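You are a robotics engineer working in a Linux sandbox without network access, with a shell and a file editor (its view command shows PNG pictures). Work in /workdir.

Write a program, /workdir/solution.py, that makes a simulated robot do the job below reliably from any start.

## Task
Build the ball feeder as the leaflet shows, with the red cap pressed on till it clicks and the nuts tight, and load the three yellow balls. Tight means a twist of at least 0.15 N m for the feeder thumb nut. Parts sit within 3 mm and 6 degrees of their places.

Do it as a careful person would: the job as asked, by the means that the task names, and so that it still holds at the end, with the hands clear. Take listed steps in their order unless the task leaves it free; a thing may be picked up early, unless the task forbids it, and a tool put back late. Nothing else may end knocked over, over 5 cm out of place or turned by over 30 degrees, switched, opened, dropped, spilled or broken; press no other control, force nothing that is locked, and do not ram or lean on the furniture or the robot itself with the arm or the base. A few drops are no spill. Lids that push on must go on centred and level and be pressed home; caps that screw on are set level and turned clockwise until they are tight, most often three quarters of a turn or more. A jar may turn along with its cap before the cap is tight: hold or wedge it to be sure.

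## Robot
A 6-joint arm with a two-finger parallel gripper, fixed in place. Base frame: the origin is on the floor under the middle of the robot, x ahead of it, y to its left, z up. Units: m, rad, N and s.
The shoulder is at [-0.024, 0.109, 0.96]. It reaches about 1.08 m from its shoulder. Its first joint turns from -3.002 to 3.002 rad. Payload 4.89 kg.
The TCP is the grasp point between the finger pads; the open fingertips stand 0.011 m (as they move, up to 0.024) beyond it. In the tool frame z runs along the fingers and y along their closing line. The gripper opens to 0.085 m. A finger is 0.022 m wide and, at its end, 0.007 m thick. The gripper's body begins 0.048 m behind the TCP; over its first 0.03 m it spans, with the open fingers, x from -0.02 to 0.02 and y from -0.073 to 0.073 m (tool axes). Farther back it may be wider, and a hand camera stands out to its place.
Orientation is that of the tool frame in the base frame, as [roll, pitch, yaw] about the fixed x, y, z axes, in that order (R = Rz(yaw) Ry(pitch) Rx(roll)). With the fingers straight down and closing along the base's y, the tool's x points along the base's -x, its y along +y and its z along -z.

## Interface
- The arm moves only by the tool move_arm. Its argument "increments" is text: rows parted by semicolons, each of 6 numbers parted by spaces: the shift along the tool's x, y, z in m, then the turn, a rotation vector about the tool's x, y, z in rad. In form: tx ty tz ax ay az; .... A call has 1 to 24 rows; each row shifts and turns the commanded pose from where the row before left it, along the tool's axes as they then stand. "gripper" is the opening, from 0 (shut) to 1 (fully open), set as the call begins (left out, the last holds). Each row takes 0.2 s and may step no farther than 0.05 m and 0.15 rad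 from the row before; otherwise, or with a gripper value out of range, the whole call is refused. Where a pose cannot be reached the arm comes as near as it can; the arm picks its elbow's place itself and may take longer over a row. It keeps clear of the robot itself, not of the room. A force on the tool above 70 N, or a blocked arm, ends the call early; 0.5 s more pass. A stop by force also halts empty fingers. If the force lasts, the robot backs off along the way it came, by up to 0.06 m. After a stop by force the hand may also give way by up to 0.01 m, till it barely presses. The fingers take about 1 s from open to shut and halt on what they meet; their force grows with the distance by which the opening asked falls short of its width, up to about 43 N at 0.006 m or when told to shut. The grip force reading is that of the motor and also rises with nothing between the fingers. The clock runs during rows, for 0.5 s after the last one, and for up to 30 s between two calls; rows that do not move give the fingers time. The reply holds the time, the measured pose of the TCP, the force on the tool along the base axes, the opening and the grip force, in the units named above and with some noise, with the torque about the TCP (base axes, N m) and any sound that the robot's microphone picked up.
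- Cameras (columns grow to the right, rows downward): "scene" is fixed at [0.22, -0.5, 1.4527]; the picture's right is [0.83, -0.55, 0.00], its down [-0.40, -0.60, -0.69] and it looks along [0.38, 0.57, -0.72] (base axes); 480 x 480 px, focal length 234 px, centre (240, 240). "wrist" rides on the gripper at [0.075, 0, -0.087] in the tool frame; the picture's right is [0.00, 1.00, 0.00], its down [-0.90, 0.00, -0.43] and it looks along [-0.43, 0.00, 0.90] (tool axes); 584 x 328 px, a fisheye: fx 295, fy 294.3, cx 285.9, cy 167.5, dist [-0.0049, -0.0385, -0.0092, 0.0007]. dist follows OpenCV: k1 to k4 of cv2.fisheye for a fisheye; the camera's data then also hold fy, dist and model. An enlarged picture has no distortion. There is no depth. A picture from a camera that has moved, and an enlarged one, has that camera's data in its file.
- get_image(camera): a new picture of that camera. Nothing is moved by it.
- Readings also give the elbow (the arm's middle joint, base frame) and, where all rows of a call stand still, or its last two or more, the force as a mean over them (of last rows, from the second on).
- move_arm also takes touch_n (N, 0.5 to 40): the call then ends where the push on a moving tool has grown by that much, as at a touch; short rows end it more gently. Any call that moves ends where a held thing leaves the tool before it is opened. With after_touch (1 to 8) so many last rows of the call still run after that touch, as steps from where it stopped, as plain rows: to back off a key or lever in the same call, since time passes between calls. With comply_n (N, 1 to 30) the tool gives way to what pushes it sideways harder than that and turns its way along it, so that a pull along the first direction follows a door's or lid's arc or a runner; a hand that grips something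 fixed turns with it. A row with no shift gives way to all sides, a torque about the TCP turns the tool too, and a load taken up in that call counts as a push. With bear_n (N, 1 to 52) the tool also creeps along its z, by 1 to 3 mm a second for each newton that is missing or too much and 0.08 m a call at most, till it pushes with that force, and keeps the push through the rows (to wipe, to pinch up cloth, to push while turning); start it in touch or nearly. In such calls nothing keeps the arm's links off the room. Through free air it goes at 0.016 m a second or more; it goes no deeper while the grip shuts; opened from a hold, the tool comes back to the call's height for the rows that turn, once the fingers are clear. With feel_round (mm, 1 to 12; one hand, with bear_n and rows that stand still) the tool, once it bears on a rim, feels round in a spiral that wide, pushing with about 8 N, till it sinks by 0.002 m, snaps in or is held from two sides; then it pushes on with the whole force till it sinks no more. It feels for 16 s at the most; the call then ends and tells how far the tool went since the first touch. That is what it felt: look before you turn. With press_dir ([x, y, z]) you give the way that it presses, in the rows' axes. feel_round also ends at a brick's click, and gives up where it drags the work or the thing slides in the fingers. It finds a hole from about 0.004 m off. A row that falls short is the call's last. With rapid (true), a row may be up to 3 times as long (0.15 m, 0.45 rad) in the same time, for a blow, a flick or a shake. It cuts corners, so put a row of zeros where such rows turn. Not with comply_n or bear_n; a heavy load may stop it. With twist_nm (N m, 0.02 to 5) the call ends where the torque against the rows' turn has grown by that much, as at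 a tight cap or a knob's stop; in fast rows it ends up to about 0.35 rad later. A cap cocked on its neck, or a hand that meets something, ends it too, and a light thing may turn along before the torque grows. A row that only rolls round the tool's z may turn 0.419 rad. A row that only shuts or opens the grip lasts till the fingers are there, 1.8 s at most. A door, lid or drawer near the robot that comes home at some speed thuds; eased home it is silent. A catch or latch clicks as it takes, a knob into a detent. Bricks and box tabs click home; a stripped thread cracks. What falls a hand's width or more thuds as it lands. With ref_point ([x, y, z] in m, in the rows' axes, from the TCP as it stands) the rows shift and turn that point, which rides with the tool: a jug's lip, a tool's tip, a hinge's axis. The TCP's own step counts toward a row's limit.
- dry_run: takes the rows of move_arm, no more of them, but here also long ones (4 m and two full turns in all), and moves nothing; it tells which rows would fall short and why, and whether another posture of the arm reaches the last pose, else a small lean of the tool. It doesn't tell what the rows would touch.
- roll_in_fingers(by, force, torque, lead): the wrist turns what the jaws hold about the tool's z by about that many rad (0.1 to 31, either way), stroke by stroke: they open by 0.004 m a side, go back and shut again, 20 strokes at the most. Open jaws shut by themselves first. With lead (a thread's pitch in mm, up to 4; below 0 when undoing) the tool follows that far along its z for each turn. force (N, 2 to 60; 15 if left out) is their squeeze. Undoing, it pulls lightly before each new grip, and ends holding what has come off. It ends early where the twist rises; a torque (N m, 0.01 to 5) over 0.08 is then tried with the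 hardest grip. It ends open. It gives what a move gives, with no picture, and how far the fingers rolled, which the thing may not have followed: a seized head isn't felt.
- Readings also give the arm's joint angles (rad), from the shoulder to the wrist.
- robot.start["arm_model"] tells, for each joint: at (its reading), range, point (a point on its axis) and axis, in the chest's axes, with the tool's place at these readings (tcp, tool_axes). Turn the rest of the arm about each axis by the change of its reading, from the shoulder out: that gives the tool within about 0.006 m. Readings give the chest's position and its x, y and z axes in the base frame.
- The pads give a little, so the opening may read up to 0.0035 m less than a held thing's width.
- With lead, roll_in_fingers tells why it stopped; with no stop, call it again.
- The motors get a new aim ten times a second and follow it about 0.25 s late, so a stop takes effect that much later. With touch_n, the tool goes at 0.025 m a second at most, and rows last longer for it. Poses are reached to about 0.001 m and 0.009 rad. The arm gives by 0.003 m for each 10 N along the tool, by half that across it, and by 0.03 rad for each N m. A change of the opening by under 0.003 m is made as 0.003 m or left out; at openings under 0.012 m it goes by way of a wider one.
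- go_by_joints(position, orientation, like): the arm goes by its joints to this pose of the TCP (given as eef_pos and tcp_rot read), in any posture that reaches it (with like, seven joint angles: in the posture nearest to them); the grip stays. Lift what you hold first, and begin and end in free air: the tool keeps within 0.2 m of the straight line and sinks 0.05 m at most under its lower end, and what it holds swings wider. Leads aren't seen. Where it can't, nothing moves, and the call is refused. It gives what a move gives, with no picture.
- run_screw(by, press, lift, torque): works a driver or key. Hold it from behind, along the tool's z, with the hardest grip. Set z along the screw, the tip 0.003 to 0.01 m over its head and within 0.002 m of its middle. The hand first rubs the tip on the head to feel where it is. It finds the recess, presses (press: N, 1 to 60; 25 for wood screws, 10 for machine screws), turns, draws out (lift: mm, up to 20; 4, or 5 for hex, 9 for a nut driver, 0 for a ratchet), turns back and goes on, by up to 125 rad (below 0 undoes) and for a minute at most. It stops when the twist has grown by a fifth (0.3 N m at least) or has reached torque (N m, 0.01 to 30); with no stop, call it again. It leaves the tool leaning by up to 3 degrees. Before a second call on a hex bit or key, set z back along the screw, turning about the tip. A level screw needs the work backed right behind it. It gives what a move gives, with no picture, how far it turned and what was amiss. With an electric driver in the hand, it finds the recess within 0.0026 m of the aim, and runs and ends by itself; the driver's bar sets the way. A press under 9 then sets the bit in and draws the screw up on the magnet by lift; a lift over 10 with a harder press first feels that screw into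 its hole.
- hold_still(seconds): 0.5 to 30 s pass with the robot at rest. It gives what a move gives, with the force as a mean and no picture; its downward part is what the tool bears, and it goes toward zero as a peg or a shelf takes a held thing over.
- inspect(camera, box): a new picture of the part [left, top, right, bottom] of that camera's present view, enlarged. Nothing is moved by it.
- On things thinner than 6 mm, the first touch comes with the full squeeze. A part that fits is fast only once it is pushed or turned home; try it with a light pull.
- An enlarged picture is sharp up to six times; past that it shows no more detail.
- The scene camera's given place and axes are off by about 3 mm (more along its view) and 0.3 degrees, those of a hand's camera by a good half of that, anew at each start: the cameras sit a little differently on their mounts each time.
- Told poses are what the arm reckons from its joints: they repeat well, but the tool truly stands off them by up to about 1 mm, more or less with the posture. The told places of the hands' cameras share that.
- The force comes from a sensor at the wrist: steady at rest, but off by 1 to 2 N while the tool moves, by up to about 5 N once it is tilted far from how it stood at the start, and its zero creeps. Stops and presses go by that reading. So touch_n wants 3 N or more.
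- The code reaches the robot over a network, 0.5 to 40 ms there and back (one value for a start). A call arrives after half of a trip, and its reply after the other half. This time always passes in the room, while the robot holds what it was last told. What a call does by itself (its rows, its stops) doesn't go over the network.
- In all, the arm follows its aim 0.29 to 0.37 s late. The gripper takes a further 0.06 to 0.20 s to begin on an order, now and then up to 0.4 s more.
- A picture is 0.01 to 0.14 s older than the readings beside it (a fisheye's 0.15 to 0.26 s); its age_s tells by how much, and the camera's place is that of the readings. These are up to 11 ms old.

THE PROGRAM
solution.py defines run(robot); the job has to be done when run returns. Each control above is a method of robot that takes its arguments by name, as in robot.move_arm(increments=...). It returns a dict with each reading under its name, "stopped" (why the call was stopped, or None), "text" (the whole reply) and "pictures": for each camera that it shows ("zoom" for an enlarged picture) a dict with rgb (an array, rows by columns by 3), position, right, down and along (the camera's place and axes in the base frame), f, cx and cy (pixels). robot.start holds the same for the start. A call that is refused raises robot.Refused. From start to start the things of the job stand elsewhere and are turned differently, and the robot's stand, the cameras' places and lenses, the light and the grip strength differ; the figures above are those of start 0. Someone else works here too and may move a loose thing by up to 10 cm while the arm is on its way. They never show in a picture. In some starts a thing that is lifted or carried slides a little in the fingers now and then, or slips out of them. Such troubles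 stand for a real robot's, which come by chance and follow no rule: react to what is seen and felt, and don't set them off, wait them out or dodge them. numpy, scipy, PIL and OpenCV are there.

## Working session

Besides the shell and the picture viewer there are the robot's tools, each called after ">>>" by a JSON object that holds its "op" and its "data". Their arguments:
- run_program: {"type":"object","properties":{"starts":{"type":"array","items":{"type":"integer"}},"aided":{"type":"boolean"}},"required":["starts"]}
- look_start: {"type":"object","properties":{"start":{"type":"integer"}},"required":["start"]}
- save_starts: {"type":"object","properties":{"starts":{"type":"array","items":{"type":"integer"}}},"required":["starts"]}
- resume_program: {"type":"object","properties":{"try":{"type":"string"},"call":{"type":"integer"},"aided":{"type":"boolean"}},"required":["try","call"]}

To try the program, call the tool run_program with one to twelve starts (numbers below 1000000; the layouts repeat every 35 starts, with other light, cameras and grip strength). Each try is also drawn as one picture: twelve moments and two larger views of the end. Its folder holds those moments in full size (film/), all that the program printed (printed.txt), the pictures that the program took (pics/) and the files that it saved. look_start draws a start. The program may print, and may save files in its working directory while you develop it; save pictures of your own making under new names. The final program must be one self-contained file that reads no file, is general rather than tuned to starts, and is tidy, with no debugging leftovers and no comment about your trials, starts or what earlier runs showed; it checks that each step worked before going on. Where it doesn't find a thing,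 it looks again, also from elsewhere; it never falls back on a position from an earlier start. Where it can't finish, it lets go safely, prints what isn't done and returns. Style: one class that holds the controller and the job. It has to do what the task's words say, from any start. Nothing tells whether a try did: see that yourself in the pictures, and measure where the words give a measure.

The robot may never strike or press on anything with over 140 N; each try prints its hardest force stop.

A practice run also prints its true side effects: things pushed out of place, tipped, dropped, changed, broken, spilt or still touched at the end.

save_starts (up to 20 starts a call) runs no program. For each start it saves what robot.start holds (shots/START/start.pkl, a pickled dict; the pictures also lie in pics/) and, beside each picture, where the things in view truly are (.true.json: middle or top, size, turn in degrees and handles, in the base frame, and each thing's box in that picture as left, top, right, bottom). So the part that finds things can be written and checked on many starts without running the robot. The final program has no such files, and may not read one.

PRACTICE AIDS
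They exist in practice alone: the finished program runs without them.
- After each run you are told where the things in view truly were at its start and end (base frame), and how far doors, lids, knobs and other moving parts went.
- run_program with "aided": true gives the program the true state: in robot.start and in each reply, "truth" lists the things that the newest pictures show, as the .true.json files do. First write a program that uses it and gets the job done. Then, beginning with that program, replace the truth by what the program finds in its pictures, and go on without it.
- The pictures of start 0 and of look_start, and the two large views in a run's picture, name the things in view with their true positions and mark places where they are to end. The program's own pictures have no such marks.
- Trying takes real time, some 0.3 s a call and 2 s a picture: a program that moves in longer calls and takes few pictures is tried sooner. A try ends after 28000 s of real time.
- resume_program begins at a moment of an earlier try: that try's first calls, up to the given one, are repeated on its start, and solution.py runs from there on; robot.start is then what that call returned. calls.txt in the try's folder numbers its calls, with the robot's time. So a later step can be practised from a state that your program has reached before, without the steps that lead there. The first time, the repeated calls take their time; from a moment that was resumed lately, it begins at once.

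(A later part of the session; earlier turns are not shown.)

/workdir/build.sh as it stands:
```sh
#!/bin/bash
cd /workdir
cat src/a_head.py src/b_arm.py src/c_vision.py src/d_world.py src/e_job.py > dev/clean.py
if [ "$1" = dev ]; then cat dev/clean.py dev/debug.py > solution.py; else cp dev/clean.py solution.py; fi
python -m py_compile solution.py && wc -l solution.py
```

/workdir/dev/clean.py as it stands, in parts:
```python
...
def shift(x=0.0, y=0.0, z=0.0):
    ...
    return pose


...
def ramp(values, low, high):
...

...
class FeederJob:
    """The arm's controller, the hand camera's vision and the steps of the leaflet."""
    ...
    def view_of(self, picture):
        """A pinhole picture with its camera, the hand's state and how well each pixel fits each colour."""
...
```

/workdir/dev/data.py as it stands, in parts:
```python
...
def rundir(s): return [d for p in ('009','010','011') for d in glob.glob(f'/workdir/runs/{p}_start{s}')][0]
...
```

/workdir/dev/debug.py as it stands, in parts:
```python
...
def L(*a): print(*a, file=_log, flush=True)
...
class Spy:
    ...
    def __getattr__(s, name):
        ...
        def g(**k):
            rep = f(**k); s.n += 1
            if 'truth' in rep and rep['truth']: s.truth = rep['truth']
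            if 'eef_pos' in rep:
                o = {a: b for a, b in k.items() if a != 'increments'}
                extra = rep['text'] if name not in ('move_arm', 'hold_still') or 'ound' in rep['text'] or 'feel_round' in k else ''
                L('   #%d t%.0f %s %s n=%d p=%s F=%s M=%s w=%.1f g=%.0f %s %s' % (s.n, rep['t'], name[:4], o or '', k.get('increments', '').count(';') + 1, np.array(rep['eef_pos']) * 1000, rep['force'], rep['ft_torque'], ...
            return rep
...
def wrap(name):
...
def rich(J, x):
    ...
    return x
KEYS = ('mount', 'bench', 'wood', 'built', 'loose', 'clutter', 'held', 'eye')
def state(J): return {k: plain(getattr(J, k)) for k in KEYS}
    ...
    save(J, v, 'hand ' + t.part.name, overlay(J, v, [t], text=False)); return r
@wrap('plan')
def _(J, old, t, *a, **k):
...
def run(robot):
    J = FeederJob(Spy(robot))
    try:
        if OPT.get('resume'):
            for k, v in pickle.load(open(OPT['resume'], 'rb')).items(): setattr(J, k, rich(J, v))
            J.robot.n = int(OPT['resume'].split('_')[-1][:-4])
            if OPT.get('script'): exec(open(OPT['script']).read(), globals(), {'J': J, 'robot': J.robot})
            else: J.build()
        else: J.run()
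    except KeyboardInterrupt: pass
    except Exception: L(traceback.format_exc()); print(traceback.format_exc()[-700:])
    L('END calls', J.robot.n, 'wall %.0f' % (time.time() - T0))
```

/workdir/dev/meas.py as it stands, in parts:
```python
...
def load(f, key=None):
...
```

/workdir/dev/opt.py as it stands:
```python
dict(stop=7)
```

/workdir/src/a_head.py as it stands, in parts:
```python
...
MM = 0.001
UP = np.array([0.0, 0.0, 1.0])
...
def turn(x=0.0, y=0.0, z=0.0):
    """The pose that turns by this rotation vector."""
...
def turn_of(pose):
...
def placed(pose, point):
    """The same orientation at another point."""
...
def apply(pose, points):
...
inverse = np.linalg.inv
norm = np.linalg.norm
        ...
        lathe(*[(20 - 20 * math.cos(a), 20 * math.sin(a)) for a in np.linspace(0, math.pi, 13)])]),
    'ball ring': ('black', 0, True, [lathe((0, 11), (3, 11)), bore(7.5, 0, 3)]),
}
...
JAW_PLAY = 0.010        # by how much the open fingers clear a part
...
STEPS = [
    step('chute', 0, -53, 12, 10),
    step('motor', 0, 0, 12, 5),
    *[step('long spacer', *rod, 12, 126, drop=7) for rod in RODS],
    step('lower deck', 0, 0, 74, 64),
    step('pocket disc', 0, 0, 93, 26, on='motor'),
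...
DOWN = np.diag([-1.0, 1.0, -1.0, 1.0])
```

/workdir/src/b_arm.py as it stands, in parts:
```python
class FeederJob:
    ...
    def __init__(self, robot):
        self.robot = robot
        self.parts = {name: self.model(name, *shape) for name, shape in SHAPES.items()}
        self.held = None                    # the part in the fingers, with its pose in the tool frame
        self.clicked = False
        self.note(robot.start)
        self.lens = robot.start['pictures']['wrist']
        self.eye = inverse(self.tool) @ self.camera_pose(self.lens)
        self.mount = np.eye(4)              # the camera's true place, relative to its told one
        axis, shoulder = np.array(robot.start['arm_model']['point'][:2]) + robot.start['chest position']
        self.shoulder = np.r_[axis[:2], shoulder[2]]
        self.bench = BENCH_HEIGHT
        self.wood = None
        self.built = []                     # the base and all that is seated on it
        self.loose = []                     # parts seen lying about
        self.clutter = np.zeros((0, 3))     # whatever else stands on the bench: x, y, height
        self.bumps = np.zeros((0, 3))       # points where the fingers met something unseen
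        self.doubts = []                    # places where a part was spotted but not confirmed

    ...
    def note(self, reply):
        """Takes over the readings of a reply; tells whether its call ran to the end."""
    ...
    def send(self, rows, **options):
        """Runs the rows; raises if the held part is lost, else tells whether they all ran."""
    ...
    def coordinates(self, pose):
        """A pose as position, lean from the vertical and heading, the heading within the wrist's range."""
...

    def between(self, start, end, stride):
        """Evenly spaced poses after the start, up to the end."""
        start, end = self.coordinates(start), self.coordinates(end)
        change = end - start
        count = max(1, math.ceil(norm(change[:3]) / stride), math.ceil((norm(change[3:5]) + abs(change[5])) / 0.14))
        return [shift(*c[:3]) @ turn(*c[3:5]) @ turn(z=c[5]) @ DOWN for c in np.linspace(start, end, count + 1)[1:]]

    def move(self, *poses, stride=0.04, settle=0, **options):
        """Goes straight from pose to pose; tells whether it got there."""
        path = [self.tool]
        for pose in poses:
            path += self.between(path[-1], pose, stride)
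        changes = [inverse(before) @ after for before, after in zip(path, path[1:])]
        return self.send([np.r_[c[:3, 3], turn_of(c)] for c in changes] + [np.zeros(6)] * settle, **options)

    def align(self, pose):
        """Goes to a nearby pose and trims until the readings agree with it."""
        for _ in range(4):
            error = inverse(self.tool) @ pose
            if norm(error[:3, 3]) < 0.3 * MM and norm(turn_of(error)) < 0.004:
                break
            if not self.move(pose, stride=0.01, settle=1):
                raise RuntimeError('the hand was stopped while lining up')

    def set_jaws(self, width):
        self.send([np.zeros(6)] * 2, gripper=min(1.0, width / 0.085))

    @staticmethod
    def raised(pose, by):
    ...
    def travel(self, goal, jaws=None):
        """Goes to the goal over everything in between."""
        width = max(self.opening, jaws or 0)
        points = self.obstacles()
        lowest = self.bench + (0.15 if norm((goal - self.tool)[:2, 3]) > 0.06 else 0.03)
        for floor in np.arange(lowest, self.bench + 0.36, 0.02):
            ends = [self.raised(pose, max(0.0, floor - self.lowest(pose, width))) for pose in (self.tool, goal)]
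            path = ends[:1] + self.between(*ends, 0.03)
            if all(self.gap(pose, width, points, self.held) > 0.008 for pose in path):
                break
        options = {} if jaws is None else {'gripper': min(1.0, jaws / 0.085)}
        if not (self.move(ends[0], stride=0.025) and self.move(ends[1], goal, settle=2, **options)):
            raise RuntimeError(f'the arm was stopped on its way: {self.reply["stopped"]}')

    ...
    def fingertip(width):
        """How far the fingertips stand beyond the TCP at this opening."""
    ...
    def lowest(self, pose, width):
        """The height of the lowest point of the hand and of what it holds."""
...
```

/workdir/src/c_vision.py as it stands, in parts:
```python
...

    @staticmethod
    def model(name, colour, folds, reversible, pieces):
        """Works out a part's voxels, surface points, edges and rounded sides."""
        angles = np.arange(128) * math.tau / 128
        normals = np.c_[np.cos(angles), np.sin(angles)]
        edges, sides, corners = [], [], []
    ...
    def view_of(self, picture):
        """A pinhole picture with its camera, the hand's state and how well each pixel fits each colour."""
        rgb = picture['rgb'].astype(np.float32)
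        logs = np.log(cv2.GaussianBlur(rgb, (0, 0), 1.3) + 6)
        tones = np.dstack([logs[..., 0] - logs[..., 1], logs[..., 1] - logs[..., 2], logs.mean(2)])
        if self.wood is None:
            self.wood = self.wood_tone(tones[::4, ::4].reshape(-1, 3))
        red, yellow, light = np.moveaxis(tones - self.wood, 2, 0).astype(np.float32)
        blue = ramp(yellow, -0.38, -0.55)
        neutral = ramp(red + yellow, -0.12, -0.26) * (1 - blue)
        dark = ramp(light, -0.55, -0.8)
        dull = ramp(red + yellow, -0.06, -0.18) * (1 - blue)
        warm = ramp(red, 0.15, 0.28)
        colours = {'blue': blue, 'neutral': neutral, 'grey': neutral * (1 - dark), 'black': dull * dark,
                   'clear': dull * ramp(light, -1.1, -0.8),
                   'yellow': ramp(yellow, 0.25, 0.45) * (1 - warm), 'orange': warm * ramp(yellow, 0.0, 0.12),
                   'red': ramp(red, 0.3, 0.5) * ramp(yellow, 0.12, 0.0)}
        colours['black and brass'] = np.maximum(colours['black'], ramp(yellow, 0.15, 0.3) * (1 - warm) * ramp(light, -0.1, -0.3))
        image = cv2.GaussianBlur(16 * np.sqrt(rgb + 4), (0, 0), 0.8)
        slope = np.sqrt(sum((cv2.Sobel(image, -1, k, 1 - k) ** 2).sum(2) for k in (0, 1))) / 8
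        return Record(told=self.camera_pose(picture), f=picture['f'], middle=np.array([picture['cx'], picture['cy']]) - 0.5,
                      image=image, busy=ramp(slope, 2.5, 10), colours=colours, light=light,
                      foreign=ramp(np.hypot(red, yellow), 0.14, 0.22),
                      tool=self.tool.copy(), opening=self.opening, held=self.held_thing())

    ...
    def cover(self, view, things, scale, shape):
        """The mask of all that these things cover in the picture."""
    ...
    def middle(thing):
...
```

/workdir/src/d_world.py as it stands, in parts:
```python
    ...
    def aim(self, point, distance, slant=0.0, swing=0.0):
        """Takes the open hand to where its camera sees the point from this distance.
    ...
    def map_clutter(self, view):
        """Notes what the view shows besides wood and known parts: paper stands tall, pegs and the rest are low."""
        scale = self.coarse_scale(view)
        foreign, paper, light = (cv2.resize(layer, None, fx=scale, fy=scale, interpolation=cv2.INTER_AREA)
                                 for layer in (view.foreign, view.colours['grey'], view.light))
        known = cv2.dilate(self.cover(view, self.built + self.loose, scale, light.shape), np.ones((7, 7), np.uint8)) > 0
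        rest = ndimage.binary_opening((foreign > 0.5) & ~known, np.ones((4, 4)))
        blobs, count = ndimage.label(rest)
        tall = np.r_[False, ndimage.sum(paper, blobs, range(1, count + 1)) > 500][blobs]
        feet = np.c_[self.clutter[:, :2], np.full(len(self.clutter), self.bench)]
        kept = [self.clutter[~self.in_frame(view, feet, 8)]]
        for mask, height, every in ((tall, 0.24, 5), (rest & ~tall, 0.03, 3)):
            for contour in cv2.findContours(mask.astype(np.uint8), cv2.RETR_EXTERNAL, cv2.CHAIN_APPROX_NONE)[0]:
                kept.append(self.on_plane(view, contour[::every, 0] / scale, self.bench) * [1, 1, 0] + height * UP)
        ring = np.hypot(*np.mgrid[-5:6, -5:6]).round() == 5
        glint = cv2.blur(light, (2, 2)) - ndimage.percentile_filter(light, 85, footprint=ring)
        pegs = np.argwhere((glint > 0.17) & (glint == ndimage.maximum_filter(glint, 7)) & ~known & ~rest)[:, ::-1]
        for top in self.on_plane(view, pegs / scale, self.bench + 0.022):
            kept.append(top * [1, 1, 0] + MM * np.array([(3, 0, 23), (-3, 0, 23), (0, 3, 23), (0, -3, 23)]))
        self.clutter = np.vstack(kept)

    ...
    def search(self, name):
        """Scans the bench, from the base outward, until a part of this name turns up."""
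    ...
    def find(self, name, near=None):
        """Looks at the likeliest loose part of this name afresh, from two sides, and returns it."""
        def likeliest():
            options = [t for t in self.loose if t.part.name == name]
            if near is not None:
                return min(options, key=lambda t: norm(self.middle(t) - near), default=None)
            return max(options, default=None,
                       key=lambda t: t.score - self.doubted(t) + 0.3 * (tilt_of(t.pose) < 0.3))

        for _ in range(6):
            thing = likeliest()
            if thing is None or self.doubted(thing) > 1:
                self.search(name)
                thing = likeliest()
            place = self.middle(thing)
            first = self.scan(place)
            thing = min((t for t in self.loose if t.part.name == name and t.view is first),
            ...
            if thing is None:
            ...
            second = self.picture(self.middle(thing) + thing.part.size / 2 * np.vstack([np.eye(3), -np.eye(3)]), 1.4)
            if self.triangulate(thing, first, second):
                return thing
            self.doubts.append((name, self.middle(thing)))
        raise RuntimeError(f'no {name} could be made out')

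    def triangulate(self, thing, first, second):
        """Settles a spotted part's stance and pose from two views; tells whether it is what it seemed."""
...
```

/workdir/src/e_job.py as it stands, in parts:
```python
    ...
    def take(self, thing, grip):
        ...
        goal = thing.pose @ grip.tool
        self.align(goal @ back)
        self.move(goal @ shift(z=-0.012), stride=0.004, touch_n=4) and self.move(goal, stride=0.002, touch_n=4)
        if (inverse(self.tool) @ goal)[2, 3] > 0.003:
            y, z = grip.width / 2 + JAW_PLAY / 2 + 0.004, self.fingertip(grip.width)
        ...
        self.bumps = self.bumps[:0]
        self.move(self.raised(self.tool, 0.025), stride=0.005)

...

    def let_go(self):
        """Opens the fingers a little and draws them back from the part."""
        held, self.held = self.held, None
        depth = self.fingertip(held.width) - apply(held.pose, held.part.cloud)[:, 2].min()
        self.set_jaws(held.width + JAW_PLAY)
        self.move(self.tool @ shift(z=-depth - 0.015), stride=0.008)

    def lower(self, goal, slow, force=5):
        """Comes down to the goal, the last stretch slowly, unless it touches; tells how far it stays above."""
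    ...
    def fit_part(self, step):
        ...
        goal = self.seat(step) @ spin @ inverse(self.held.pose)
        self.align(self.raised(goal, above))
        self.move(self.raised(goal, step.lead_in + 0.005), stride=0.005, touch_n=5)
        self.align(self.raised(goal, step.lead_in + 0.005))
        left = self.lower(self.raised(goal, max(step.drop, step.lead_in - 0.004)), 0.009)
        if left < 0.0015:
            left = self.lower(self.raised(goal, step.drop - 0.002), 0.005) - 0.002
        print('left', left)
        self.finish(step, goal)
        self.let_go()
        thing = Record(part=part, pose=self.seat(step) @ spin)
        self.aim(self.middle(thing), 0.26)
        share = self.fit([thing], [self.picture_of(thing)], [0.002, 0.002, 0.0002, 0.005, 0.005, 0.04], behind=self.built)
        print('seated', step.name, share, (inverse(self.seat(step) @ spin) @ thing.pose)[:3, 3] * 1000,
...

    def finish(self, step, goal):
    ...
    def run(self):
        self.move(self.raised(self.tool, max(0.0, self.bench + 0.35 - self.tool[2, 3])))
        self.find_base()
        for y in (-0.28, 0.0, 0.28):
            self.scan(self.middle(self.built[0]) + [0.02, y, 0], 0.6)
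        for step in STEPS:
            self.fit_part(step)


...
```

```bash
cd /workdir/runs/013_start0 && grep "^E" log.txt | tr -s ' '
```

```text
E still cmd [0. 0. 0.] err [-0.5 -0.1 -0.2] rot [0.59 0. 1.59]
E still cmd [0. 0. 0.] err [-0.5 -0.1 -0.2] rot [0.59 0. 1.59]
E still cmd [0. 0. 0.] err [-0.5 -0.1 -0.2] rot [0.59 0. 1.59]
E x1 cmd [0.3 0. 0. ] err [-0.8 -0.1 -0.2] rot [0.59 0. 1.59]
E x1 cmd [0.6 0. 0. ] err [-1.1 -0.1 -0.2] rot [0.59 0. 1.59]
E x1 cmd [0.9 0. 0. ] err [ 0. 0.4 -0.3] rot [0.59 0. 1.59]
E x1 cmd [1.2 0. 0. ] err [-0.3 0.4 -0.3] rot [0.59 0. 1.59]
E x1 cmd [1.5 0. 0. ] err [-0.6 0.4 -0.3] rot [0.59 0. 1.59]
E x1 cmd [1.8 0. 0. ] err [-0.9 0.4 -0.3] rot [0.59 0. 1.59]
E x-1 cmd [1.5 0. 0. ] err [-0.6 0.3 -0.3] rot [0.59 0. 1.59]
E x-1 cmd [1.2 0. 0. ] err [-0.3 0.4 -0.3] rot [0.59 0. 1.59]
E x-1 cmd [0.9 0. 0. ] err [ 0. 0.4 -0.3] rot [0.59 0. 1.59]
E x-1 cmd [0.6 0. 0. ] err [ 0.3 0.4 -0.3] rot [0.59 0. 1.59]
E x-1 cmd [0.3 0. 0. ] err [-0.8 0. -0.2] rot [0.59 0. 1.59]
E x-1 cmd [0. 0. 0.] err [-0.4 0.1 -0.3] rot [0.59 0. 1.59]
E y1 cmd [0. 0.3 0. ] err [-0.4 -0.2 -0.3] rot [0.59 0. 1.59]
E y1 cmd [0. 0.6 0. ] err [ 0. 0.4 -0.2] rot [0.59 0. 1.59]
E y1 cmd [0. 0.9 0. ] err [-0.1 0. -0.2] rot [0.59 0. 1.59]
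E y1 cmd [0. 1.2 0. ] err [-0.1 -0.3 -0.2] rot [0.59 0. 1.59]
E y1 cmd [0. 1.5 0. ] err [-0.8 -0.3 -0.3] rot [0.59 0. 1.59]
E y1 cmd [0. 1.8 0. ] err [-0.2 0.4 -0.2] rot [0.59 0. 1.59]
E y-1 cmd [0. 1.5 0. ] err [-0.3 0.6 -0.2] rot [0.59 0. 1.59]
E y-1 cmd [0. 1.2 0. ] err [-0.8 -0.1 -0.1] rot [0.59 0. 1.59]
E y-1 cmd [0. 0.9 0. ] err [0.1 0.1 0. ] rot [0.59 0. 1.59]
E y-1 cmd [0. 0.6 0. ] err [0.1 0.5 0. ] rot [0.59 0. 1.59]
E y-1 cmd [0. 0.3 0. ] err [0.1 0.8 0. ] rot [0.59 0. 1.59]
E y-1 cmd [0. 0. 0.] err [-0.6 -0.1 -0.2] rot [0.59 0. 1.59]
E down slow cmd [ 0. 0. -5.] err [-0.5 0. 0.5] rot [0.59 0. 1.59]
E down slow cmd [ 0. 0. -10.] err [-0.4 -0.1 0.3] rot [0.59 0. 1.59]
E down slow cmd [ 0. 0. -15.] err [-0.5 0. 1.1] rot [0.59 0. 1.59]
E down slow cmd [ 0. 0. -20.] err [-0.4 -0.2 0.5] rot [0.59 0. 1.59]
E down slow cmd [ 0. 0. -25.] err [-0.6 -0.1 1.1] rot [0.59 0. 1.59]
E down cmd [ 0. 0. -40.] err [-0.2 -0.3 1.3] rot [0.59 0. 1.59]
E down cmd [ 0. 0. -55.] err [0.1 0. 0.9] rot [0.59 0. 1.59]
E down cmd [ 0. 0. -70.] err [-0.2 -0.3 1.3] rot [0.59 0. 1.59]
E up cmd [ 0. 0. -55.] err [ 0. -0.2 0.8] rot [0.59 0. 1.59]
E up cmd [ 0. 0. -40.] err [-0.4 0. 1.1] rot [0.59 0. 1.59]
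E yaw cmd [ 0. 0. -40.] err [-0.3 0. 0.9] rot [ 0.59 0. -0.41]
E yaw cmd [ 0. 0. -40.] err [-0.3 0. 0.9] rot [ 0.59 0. -2.41]
E yaw cmd [ 0. 0. -40.] err [-0.3 0. 0.9] rot [ 0.59 0. -4.41]
E yaw cmd [ 0. 0. -40.] err [-0.3 0. 0.9] rot [0.59 0.01 2.59]
E yaw cmd [ 0. 0. -40.] err [-0.3 0. 0.9] rot [0.59 0.01 0.59]
E yaw cmd [ 0. 0. -40.] err [-0.3 0. 0.9] rot [0.59 0.01 2.59]
E yaw cmd [ 0. 0. -40.] err [-0.3 0. 0.9] rot [0.59 0. 4.59]
E yaw cmd [ 0. 0. -40.] err [-0.3 0. 0.9] rot [ 0.59 0. -2.41]
E yaw cmd [ 0. 0. -40.] err [-0.3 0. 0.9] rot [ 0.59 0. -0.41]
E yaw cmd [ 0. 0. -40.] err [-0.3 0. 0.9] rot [0.59 0. 1.59]
E down cmd [ 0. 0. -43.] err [-0.4 -0.4 1.6] rot [0.59 0. 1.59]
E down cmd [ 0. 0. -46.] err [-0.2 -0.2 1.3] rot [0.59 0. 1.59]
E down cmd [ 0. 0. -49.] err [-0.2 -0.3 0.8] rot [0.59 0. 1.59]
E down cmd [ 0. 0. -52.] err [ 0. -0.5 0.9] rot [0.59 0. 1.59]
E down y cmd [ 0. 0.3 -54. ] err [-0.1 -0.5 0.8] rot [0.59 0. 1.59]
E down y cmd [ 0. 0.6 -56. ] err [-0.2 0.6 1. ] rot [0.59 0. 1.59]
E down y cmd [ 0. 0.9 -58. ] err [-0.3 0.2 0.7] rot [0.59 0. 1.59]
E down y cmd [ 0. 1.2 -60. ] err [-0.5 0. 0.9] rot [0.59 0. 1.59]
E down y cmd [ 0. 0.9 -62. ] err [-0.6 0.2 1. ] rot [0.59 0. 1.59]
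E down y cmd [ 0. 0.6 -64. ] err [0.6 0. 1.1] rot [0.59 0. 1.59]
E down y cmd [ 0. 0.3 -66. ] err [-0.1 -0.6 1. ] rot [0.59 0. 1.59]
E down y cmd [ 0. 0. -68.] err [-0.1 -0.4 1.1] rot [0.59 0. 1.59]
E down x cmd [ 0.3 0. -70. ] err [-0.3 -0.2 0.7] rot [0.59 0. 1.59]
E down x cmd [ 0.6 0. -72. ] err [-0.8 -0.4 1.1] rot [0.59 0. 1.59]
E down x cmd [ 0.9 0. -74. ] err [-0.8 -0.2 0.6] rot [0.59 0. 1.59]
E down x cmd [ 1.2 0. -76. ] err [-0.6 0.8 1.8] rot [0.59 0. 1.59]
E down x cmd [ 0.9 0. -78. ] err [-0.7 0.6 1.5] rot [0.59 0. 1.59]
E down x cmd [ 0.6 0. -80. ] err [-0.3 0.4 1.3] rot [0.59 0. 1.59]
E down x cmd [ 0.3 0. -82. ] err [-0.3 0.1 1.5] rot [0.59 0. 1.59]
E down x cmd [ 0. 0. -84.] err [ 0.2 -0.2 1.3] rot [0.59 0. 1.59]
```

```bash
cd /workdir
cat > dev/tv.py <<'E'
import sys,time; sys.path.insert(0,'/workdir/dev')
from data import *
import os; os.makedirs('/tmp/w',exist_ok=True); os.chdir('/tmp/w')
exec(open('/workdir/dev/clean.py').read()+open('/workdir/dev/debug.py').read())
class R0: start=pickle.load(open('/workdir/shots/0/start.pkl','rb')); n=0
J=FeederJob(R0)
def V(s,n):
    d=pickle.load(open(f'{rundir(s)}/{n}.pkl','rb')); a=d['arm']; J.tool=shift(*a['eef_pos']); J.tool[:3,:3]=Rotation.from_euler('xyz',a['tcp_rot']).as_matrix()
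    return J.view_of(d['pictures']['zoom'])
def RV(run,n):
    d=pickle.load(open(glob.glob('/workdir/runs/%s/v%03d.pkl'%(run,n))[0],'rb'))
    for k in KEYS: setattr(J,k,rich(J,d[k]))
    J.tool=d['tool']; J.opening=d['opening']; R0.n=n
    return J.view_of({**d['pic'],'rgb':cv2.imdecode(d['png'],1)})
def sheet(ims,cols,size=None,out='/tmp/a.png'):
    ims=[np.dstack([i*255]*3).astype(np.uint8) if i.ndim==2 else i for i in ims]
    if size: ims=[cv2.resize(i,(size,size*i.shape[0]//i.shape[1]),interpolation=cv2.INTER_AREA) for i in ims]
    ims+=[ims[0]*0]*(-len(ims)%cols)
    cv2.imwrite(out,np.vstack([np.hstack(ims[i:i+cols]) for i in range(0,len(ims),cols)])[...,::-1])
E
cat > /tmp/c.py <<'E'
exec(open('/workdir/dev/tv.py').read())
ims=[]
for s in (0,5,13,18):
    J.wood=None; V(s,'wide'); v=V(s,'s0'); c=(slice(110,530),slice(100,520)); print(s,J.wood)
    ims+=[v.rgb[c],v.colours['black and brass'][c],ramp(v.light,0,-1.6)[c],v.colours['clear'][c]]
sheet(ims,4,400)
E
python /tmp/c.py
```

```text
0 [0.28 0.41 4.8 ]
5 [0.24 0.37 4.86]
13 [0.28 0.4  4.89]
18 [0.32 0.42 4.95]
```

View /tmp/a.png

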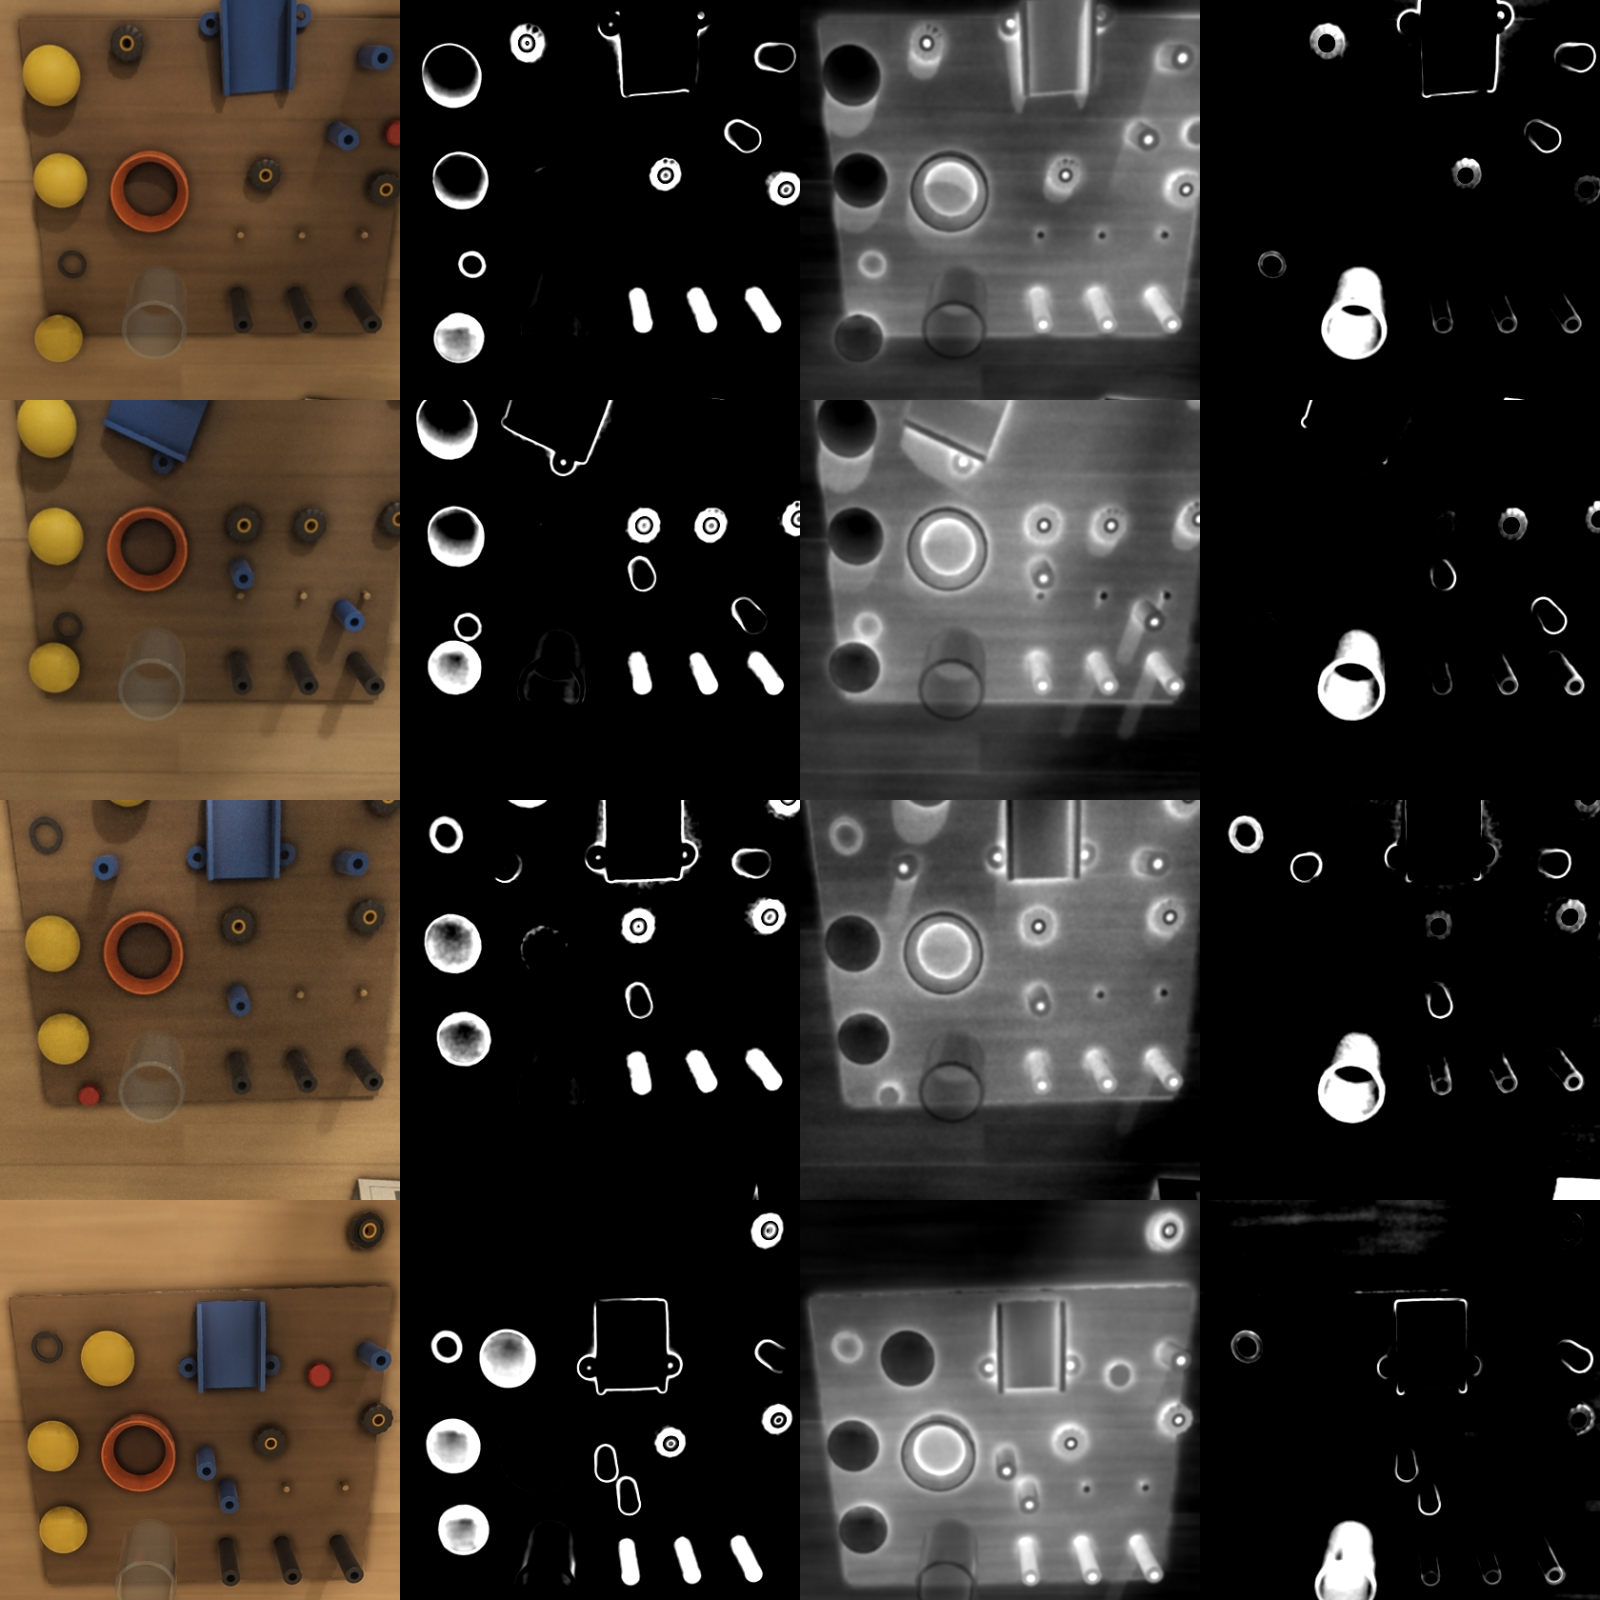

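```bash
cd /workdir && cat > dev/ed.py <<'E'
def sub(f, *pairs):
    p = '/workdir/src/' + f if '/' not in f else f
    s = open(p).read()
    for a, b in zip(pairs[::2], pairs[1::2]):
        assert s.count(a) == 1, (s.count(a), a)
        s = s.replace(a, b)
    open(p, 'w').write(s)
def method(f, name, new):
    import re
    p = '/workdir/src/' + f; s = open(p).read()
    m = re.search(r'^(    @staticmethod\n)?    def %s\(.*?(?=^    (def |@|# --)|^def |\Z)' % name, s, re.S | re.M); assert m, name
    tail = '\n' if m.group(0).endswith('\n\n') and new else ''
    if m.group(0).endswith('\n\n\n') and new: tail = '\n\n'
    open(p, 'w').write(s[:m.start()] + new + tail + s[m.end():])
E
cat > /tmp/e.py <<'E'
exec(open('/workdir/dev/ed.py').read())
sub('c_vision.py',"""        colours['black and brass'] = np.maximum(colours['black'], ramp(yellow, 0.15, 0.3) * (1 - warm) * ramp(light, -0.1, -0.3))
""","""        brass = ramp(yellow, 0.1, 0.25) * (1 - warm) * ramp(cv2.blur(colours['black'], (25, 25)), 0.2, 0.3)
        colours['black and brass'] = cv2.morphologyEx(np.maximum(colours['black'], brass), cv2.MORPH_CLOSE, np.ones((5, 5)))
""")
sub('a_head.py',"'ball ring': ('black',","'ball ring': ('black and brass',")
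sub('b_arm.py',"""        self.note(robot.start)
""","""        self.note(robot.start)
        self.order = self.tool              # the commanded pose, which the rows start from
""")
method('b_arm.py','move','''    def move(self, *poses, stride=0.04, settle=0, **options):
        """Goes straight from pose to pose; tells whether it got there."""
        path = [self.order]
        for pose in poses:
            path += self.between(path[-1], pose, stride)
        changes = [inverse(before) @ after for before, after in zip(path, path[1:])]
        finished = False
        try:
            finished = self.send([np.r_[c[:3, 3], turn_of(c)] for c in changes] + [np.zeros(6)] * settle, **options)
        finally:
            self.order = path[-1] if finished else self.nearest_on(path)
        return finished

    def nearest_on(self, path):
        """Where along the path the tool has come to stand."""
        marks = np.array([self.coordinates(pose) for pose in path])
        marks = np.vstack([np.linspace(a, b, 200) for a, b in zip(marks, marks[1:])])
        nearest = marks[norm((marks - self.coordinates(self.tool)) * [1, 1, 1, 0.1, 0.1, 0.1], axis=1).argmin()]
        pose = self.pose_at(nearest)
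        return pose if norm((pose - self.tool)[:3, 3]) < 0.003 else self.tool
''')
sub('b_arm.py',"""        return [shift(*c[:3]) @ turn(*c[3:5]) @ turn(z=c[5]) @ DOWN for c in np.linspace(start, end, count + 1)[1:]]
""","""        return [self.pose_at(c) for c in np.linspace(start, end, count + 1)[1:]]
""","""    def between(self,""","""    @staticmethod
    def pose_at(coordinates):
        return shift(*coordinates[:3]) @ turn(*coordinates[3:5]) @ turn(z=coordinates[5]) @ DOWN

    def between(self,""")
method('b_arm.py','align','''    def align(self, goal, point, tolerance=0.45 * MM):
        """Trims the command until this point of the tool stands over where it does at the goal.

        The arm follows in steps of about a millimetre, so the best of a few tries is kept.
        """
        tries = []
        for _ in range(4):
            miss = apply(goal, point) - apply(self.tool, point)
            twist = turn_of(goal @ inverse(self.tool))
            twist *= norm(twist) > 0.0085
            tries.append((norm(miss[:2]) + 0.1 * norm(twist), self.order))
            if tries[-1][0] < tolerance or len(tries) == 4:
                break
            miss *= [1, 1, abs(miss[2]) > MM]
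            self.move(placed(turn(*0.7 * twist) @ self.order, self.order[:3, 3] + miss * (0.9 if norm(miss) > MM else 0.5)))
        error, order = min(tries, key=lambda one: one[0])
        if error < tries[-1][0] - 0.1 * MM:
            self.move(order)
        self.order = goal
''')
sub('b_arm.py',"for pose in (self.tool, goal)]","for pose in (self.order, goal)]",
"""        if not (self.move(ends[0], stride=0.025) and self.move(ends[1], goal, settle=2, **options)):
""","""        rising = ends[0][2, 3] > self.order[2, 3] + MM
        if rising and not self.move(ends[0], stride=0.025) or not self.move(ends[1], goal, settle=2, **options):
""")
sub('d_world.py',"self.cover(view, self.built + self.loose, scale, light.shape)","self.cover(view, sure, scale, light.shape)",
"        known = cv2.dilate(","        sure = self.built + [t for t in self.loose if t.score > 2.75]\n        known = cv2.dilate(",
"""            if self.triangulate(thing, first, second):
""","""            if self.triangulate(thing, first, second):
                thing.score = max(thing.score, 3.0)
                self.map_clutter(first)
""")
sub('e_job.py',"""        self.align(goal @ back)
        self.move(goal @ shift(z=-0.012), stride=0.004, touch_n=4) and self.move(goal, stride=0.002, touch_n=4)
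""","""        if norm((goal @ back - self.order)[:3, 3]) > MM:
            self.move(goal @ back)
        self.align(goal @ back, self.fingertip(grip.width) * UP, 0.8 * MM)
        self.move(goal @ shift(z=-0.014), *self.between(goal @ shift(z=-0.014), goal, 0.0025), stride=0.005, touch_n=4)
""","self.move(self.raised(self.tool, 0.025), stride=0.005)","self.move(self.raised(self.order, 0.025), stride=0.006)")
method('e_job.py','let_go','''    def let_go(self):
        """Opens the fingers a little and draws them back from the part, and up clear of the feeder."""
        held, self.held = self.held, None
        depth = self.fingertip(held.width) - apply(held.pose, held.part.cloud)[:, 2].min()
        self.set_jaws(held.width + JAW_PLAY)
        back = self.order @ shift(z=-depth - 0.015)
        self.move(back, self.raised(back, max(0.0, self.bench + 0.15 - self.lowest(back, self.opening))), stride=0.015, settle=2)
''')
method('e_job.py','lower','''    def lower(self, goal, slow, force):
        """Comes down to the goal, the last stretch slowly, and goes on after a brief snag; tells how far it stays above."""
        left = self.tool[2, 3] - goal[2, 3]
        for _ in range(6):
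            start = self.raised(goal, min(slow, self.order[2, 3] - goal[2, 3]))
            finished = self.move(start, *self.between(start, goal, 0.0015), stride=0.005, touch_n=force)
            before, left = left, self.tool[2, 3] - goal[2, 3]
            if finished or left < 0.003 or before - left < 0.002:
                break
        return left
''')
sub('e_job.py',"""        self.align(self.raised(goal, above))
        self.move(self.raised(goal, step.lead_in + 0.005), stride=0.005, touch_n=5)
        self.align(self.raised(goal, step.lead_in + 0.005))
        left = self.lower(self.raised(goal, max(step.drop, step.lead_in - 0.004)), 0.009)
        if left < 0.0015:
            left = self.lower(self.raised(goal, step.drop - 0.002), 0.005) - 0.002
        print('left', left)
        self.finish(step, goal)
""","""        self.move(self.raised(goal, above), self.raised(goal, step.lead_in + 0.004), stride=0.005, touch_n=5)
        self.align(self.raised(goal, step.lead_in + 0.004), self.held.pose[:3, 3])
        if step.name in ('cap', 'nut'):
            raise KeyboardInterrupt
        left = self.lower(self.raised(goal, max(step.drop, step.lead_in - 0.004)), 0.008, 6)
        if left < 0.002:
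            left = self.lower(self.raised(goal, step.drop - 0.0015), 0.004, 10) - 0.0015
        print('left', left)
        self.finish(step, goal)
""","""        self.aim(self.middle(thing), 0.26)
""","","""        self.move(self.raised(self.tool, max(0.0, self.bench + 0.35 - self.tool[2, 3])))
""","""        self.move(self.raised(self.order, max(0.0, self.bench + 0.35 - self.tool[2, 3])))
""","""        for step in STEPS:
            self.fit_part(step)
""","""        self.build()

    def build(self):
        for step in STEPS[len(self.built) - 1:]:
            self.fit_part(step)
""")
sub('/workdir/dev/debug.py',"'held', 'eye')","'held', 'eye', 'order')","    except KeyboardInterrupt: pass","    except KeyboardInterrupt: pickle.dump(state(J), open('state_%d.pkl' % J.robot.n, 'wb'))",
"rep['stopped'] or ''","(rep['stopped'] or '')[:60]","@wrap('plan')","""@wrap('align')
def _(J, old, goal, point, *a):
    n = J.robot.n; old(J, goal, point, *a); L('  align', J.robot.n - n, 'calls, miss', (apply(goal, point) - apply(J.tool, point)) * 1000, turn_of(goal @ inverse(J.tool)) * 1000)
@wrap('plan')""")
sub('/workdir/dev/tv.py',"for k in KEYS: setattr(J,k,rich(J,d[k]))","for k in KEYS:\n        if k in d: setattr(J,k,rich(J,d[k]))")
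E
python /tmp/e.py && echo "dict()" > dev/opt.py && ./build.sh dev
```

```text
1257 solution.py
```

>>> {"op": "run_program", "data": {"starts": [0,7]}}

```text
start 0: the program ran to its end; ended at 60 s after 24 calls; force stops 0; side effects: none; picture: runs/014_start0/film.png
truly, at the start (base frame, m): feeder base middle [0.605, 0.154, 0.809], turned -96.0 degrees; gear motor middle [0.678, 0.539, 0.801], turned -78.0 degrees; ball chute middle [0.491, -0.094, 0.764], turned 94.0 degrees; lower deck middle [0.508, 0.365, 0.757], turned -90.0 degrees; pocket disc middle [0.47, 0.55, 0.757], turned 149.0 degrees; top deck middle [0.688, 0.364, 0.756], turned -90.0 degrees; long spacer middle [0.686, 0.0, 0.779], turned -90.0 degrees; short spacer middle [0.498, -0.012, 0.769], turned 150.0 degrees; feeder ball middle [0.51, -0.24, 0.768], turned -90.0 degrees; long spacer middle [0.686, -0.05, 0.779], turned -90.0 degrees; short spacer middle [0.471, 0.047, 0.747], turned -164.0 degrees; feeder ball middle [0.584, -0.24, 0.768], turned -90.0 degrees; long spacer middle [0.686, -0.1, 0.779], turned -90.0 degrees; short spacer middle [0.551, -0.029, 0.769], turned 43.0 degrees; feeder ball middle [0.718, -0.253, 0.768], turned 44.0 degrees; feeder tube middle [0.683, -0.168, 0.788], turned -90.0 degrees
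truly, at the end (base frame, m): feeder base middle [0.605, 0.154, 0.809], turned -96.0 degrees; ball chute middle [0.491, -0.094, 0.764], turned 94.0 degrees; lower deck middle [0.508, 0.365, 0.757], turned -90.0 degrees; pocket disc middle [0.47, 0.55, 0.757], turned 149.0 degrees; top deck middle [0.688, 0.364, 0.756], turned -90.0 degrees; long spacer middle [0.686, 0.0, 0.779], turned -90.0 degrees; short spacer middle [0.498, -0.012, 0.769], turned 150.0 degrees; feeder ball middle [0.51, -0.24, 0.768], turned -90.0 degrees; long spacer middle [0.686, -0.05, 0.779], turned -90.0 degrees; short spacer middle [0.471, 0.047, 0.747], turned -164.0 degrees; feeder ball middle [0.584, -0.24, 0.768], turned -90.0 degrees; long spacer middle [0.686, -0.1, 0.779], turned -90.0 degrees; short spacer middle [0.551, -0.029, 0.769], turned 43.0 degrees; feeder ball middle [0.718, -0.253, 0.768], turned 44.0 degrees; feeder tube middle [0.683, -0.168, 0.788], turned -90.0 degrees; loading collar middle [0.593, -0.172, 0.761], turned -90.0 degrees
Traceback (most recent call last):
  File "solution.py", line 1254, in run
    else: J.run()
          ~~~~~^^
  File "solution.py", line 1144, in run
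    self.build()
    ~~~~~~~~~~^^
  File "solution.py", line 1148, in build
    self.fit_part(step)
    ~~~~~~~~~~~~~^^^^^^
  File "solution.py", line 1190, in <lambda>
    setattr(FeederJob, name, lambda self, *a, **k: fn(self, old, *a, **k))
                                                   ~~^^^^^^^^^^^^^^^^^^^^
  File "solution.py", line 1243, in _
    try: return old(J, step)
                ~~~^^^^^^^^^
  File "solution.py", line 1111, in fit_part
    raise RuntimeError('no grip')
RuntimeError: no grip

start 7: the program ran to its end; ended at 356 s after 206 calls; force stops 0; side effects: feeder cap is still touched; picture: runs/014_start7/film.png
truly, at the start (base frame, m): feeder base middle [0.718, 0.25, 0.809], turned -90.0 degrees; gear motor middle [0.804, 0.645, 0.801], turned -37.0 degrees; ball chute middle [0.631, 0.032, 0.764], turned 98.0 degrees; lower deck middle [0.618, 0.46, 0.757], turned -90.0 degrees; pocket disc middle [0.578, 0.654, 0.757], turned -166.0 degrees; top deck middle [0.798, 0.46, 0.756], turned -90.0 degrees; short spacer middle [0.714, 0.148, 0.756], turned 167.0 degrees; feeder ball middle [0.624, -0.133, 0.768], turned -93.0 degrees; long spacer middle [0.81, 0.048, 0.779], turned -93.0 degrees; feeder ball middle [0.698, -0.136, 0.768], turned -93.0 degrees; long spacer middle [0.807, -0.002, 0.779], turned -93.0 degrees; feeder ball middle [0.772, -0.14, 0.768], turned -93.0 degrees; feeder tube middle [0.801, -0.069, 0.788], turned -93.0 degrees; loading collar middle [0.711, -0.069, 0.761], turned -93.0 degrees; feeder thumb nut middle [0.702, 0.074, 0.756], turned -170.0 degrees; feeder thumb nut middle [0.826, -0.142, 0.756], turned -14.0 degrees
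truly, at the end (base frame, m): feeder base middle [0.718, 0.25, 0.809], turned -90.0 degrees; gear motor middle [0.718, 0.25, 0.805], turned 180.0 degrees; ball chute middle [0.665, 0.25, 0.768], turned -90.0 degrees; lower deck middle [0.718, 0.258, 0.823], turned -90.0 degrees; pocket disc middle [0.718, 0.25, 0.842], turned 180.0 degrees; top deck middle [0.798, 0.46, 0.756], turned -90.0 degrees; short spacer middle [0.714, 0.148, 0.756], turned 167.0 degrees; feeder ball middle [0.624, -0.133, 0.768], turned -93.0 degrees; short spacer middle [0.754, 0.051, 0.769], turned -93.0 degrees; feeder ball middle [0.698, -0.136, 0.768], turned -93.0 degrees; short spacer middle [0.714, 0.008, 0.769], turned 4.0 degrees; feeder ball middle [0.772, -0.14, 0.768], turned -93.0 degrees; feeder tube middle [0.801, -0.069, 0.788], turned -93.0 degrees; loading collar middle [0.711, -0.069, 0.761], turned -93.0 degrees; feeder thumb nut middle [0.702, 0.074, 0.756], turned -170.0 degrees; feeder thumb nut middle [0.826, -0.142, 0.756], turned -14.0 degrees
left 3.4460975636919824e-05
seated chute 0.8055260181427002 [ 0.37  0.06 -0.14] [ 0. -0. -0.]
left 0.0012349627611701343
seated motor 0.5029582381248474 [0.54 0.16 0.01] [-0.   -0.01 -0.  ]
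left -0.0008071683641725489
seated long spacer 0.9433214664459229 [ 0.32 -0.26 -0.09] [-0.   -0.01  0.  ]
left 0.10615918690963849
seated long spacer 0.9702897667884827 [ 0.43 -0.04 -0.04] [ 0. -0.  0.]
left 0.0006641150712747858
seated long spacer 0.8533946871757507 [-0.24  0.02 -0.06] [-0.   -0.    0.01]
left -0.0004042517571217195
seated lower deck 0.8578630685806274 [-0.39  0.19 -0.27] [-0.  0. -0.]
left -0.00015639149148111023
seated pocket disc 0.8999118208885193 [-0.16 -0.19 -0.27] [-0. -0.  0.]
```

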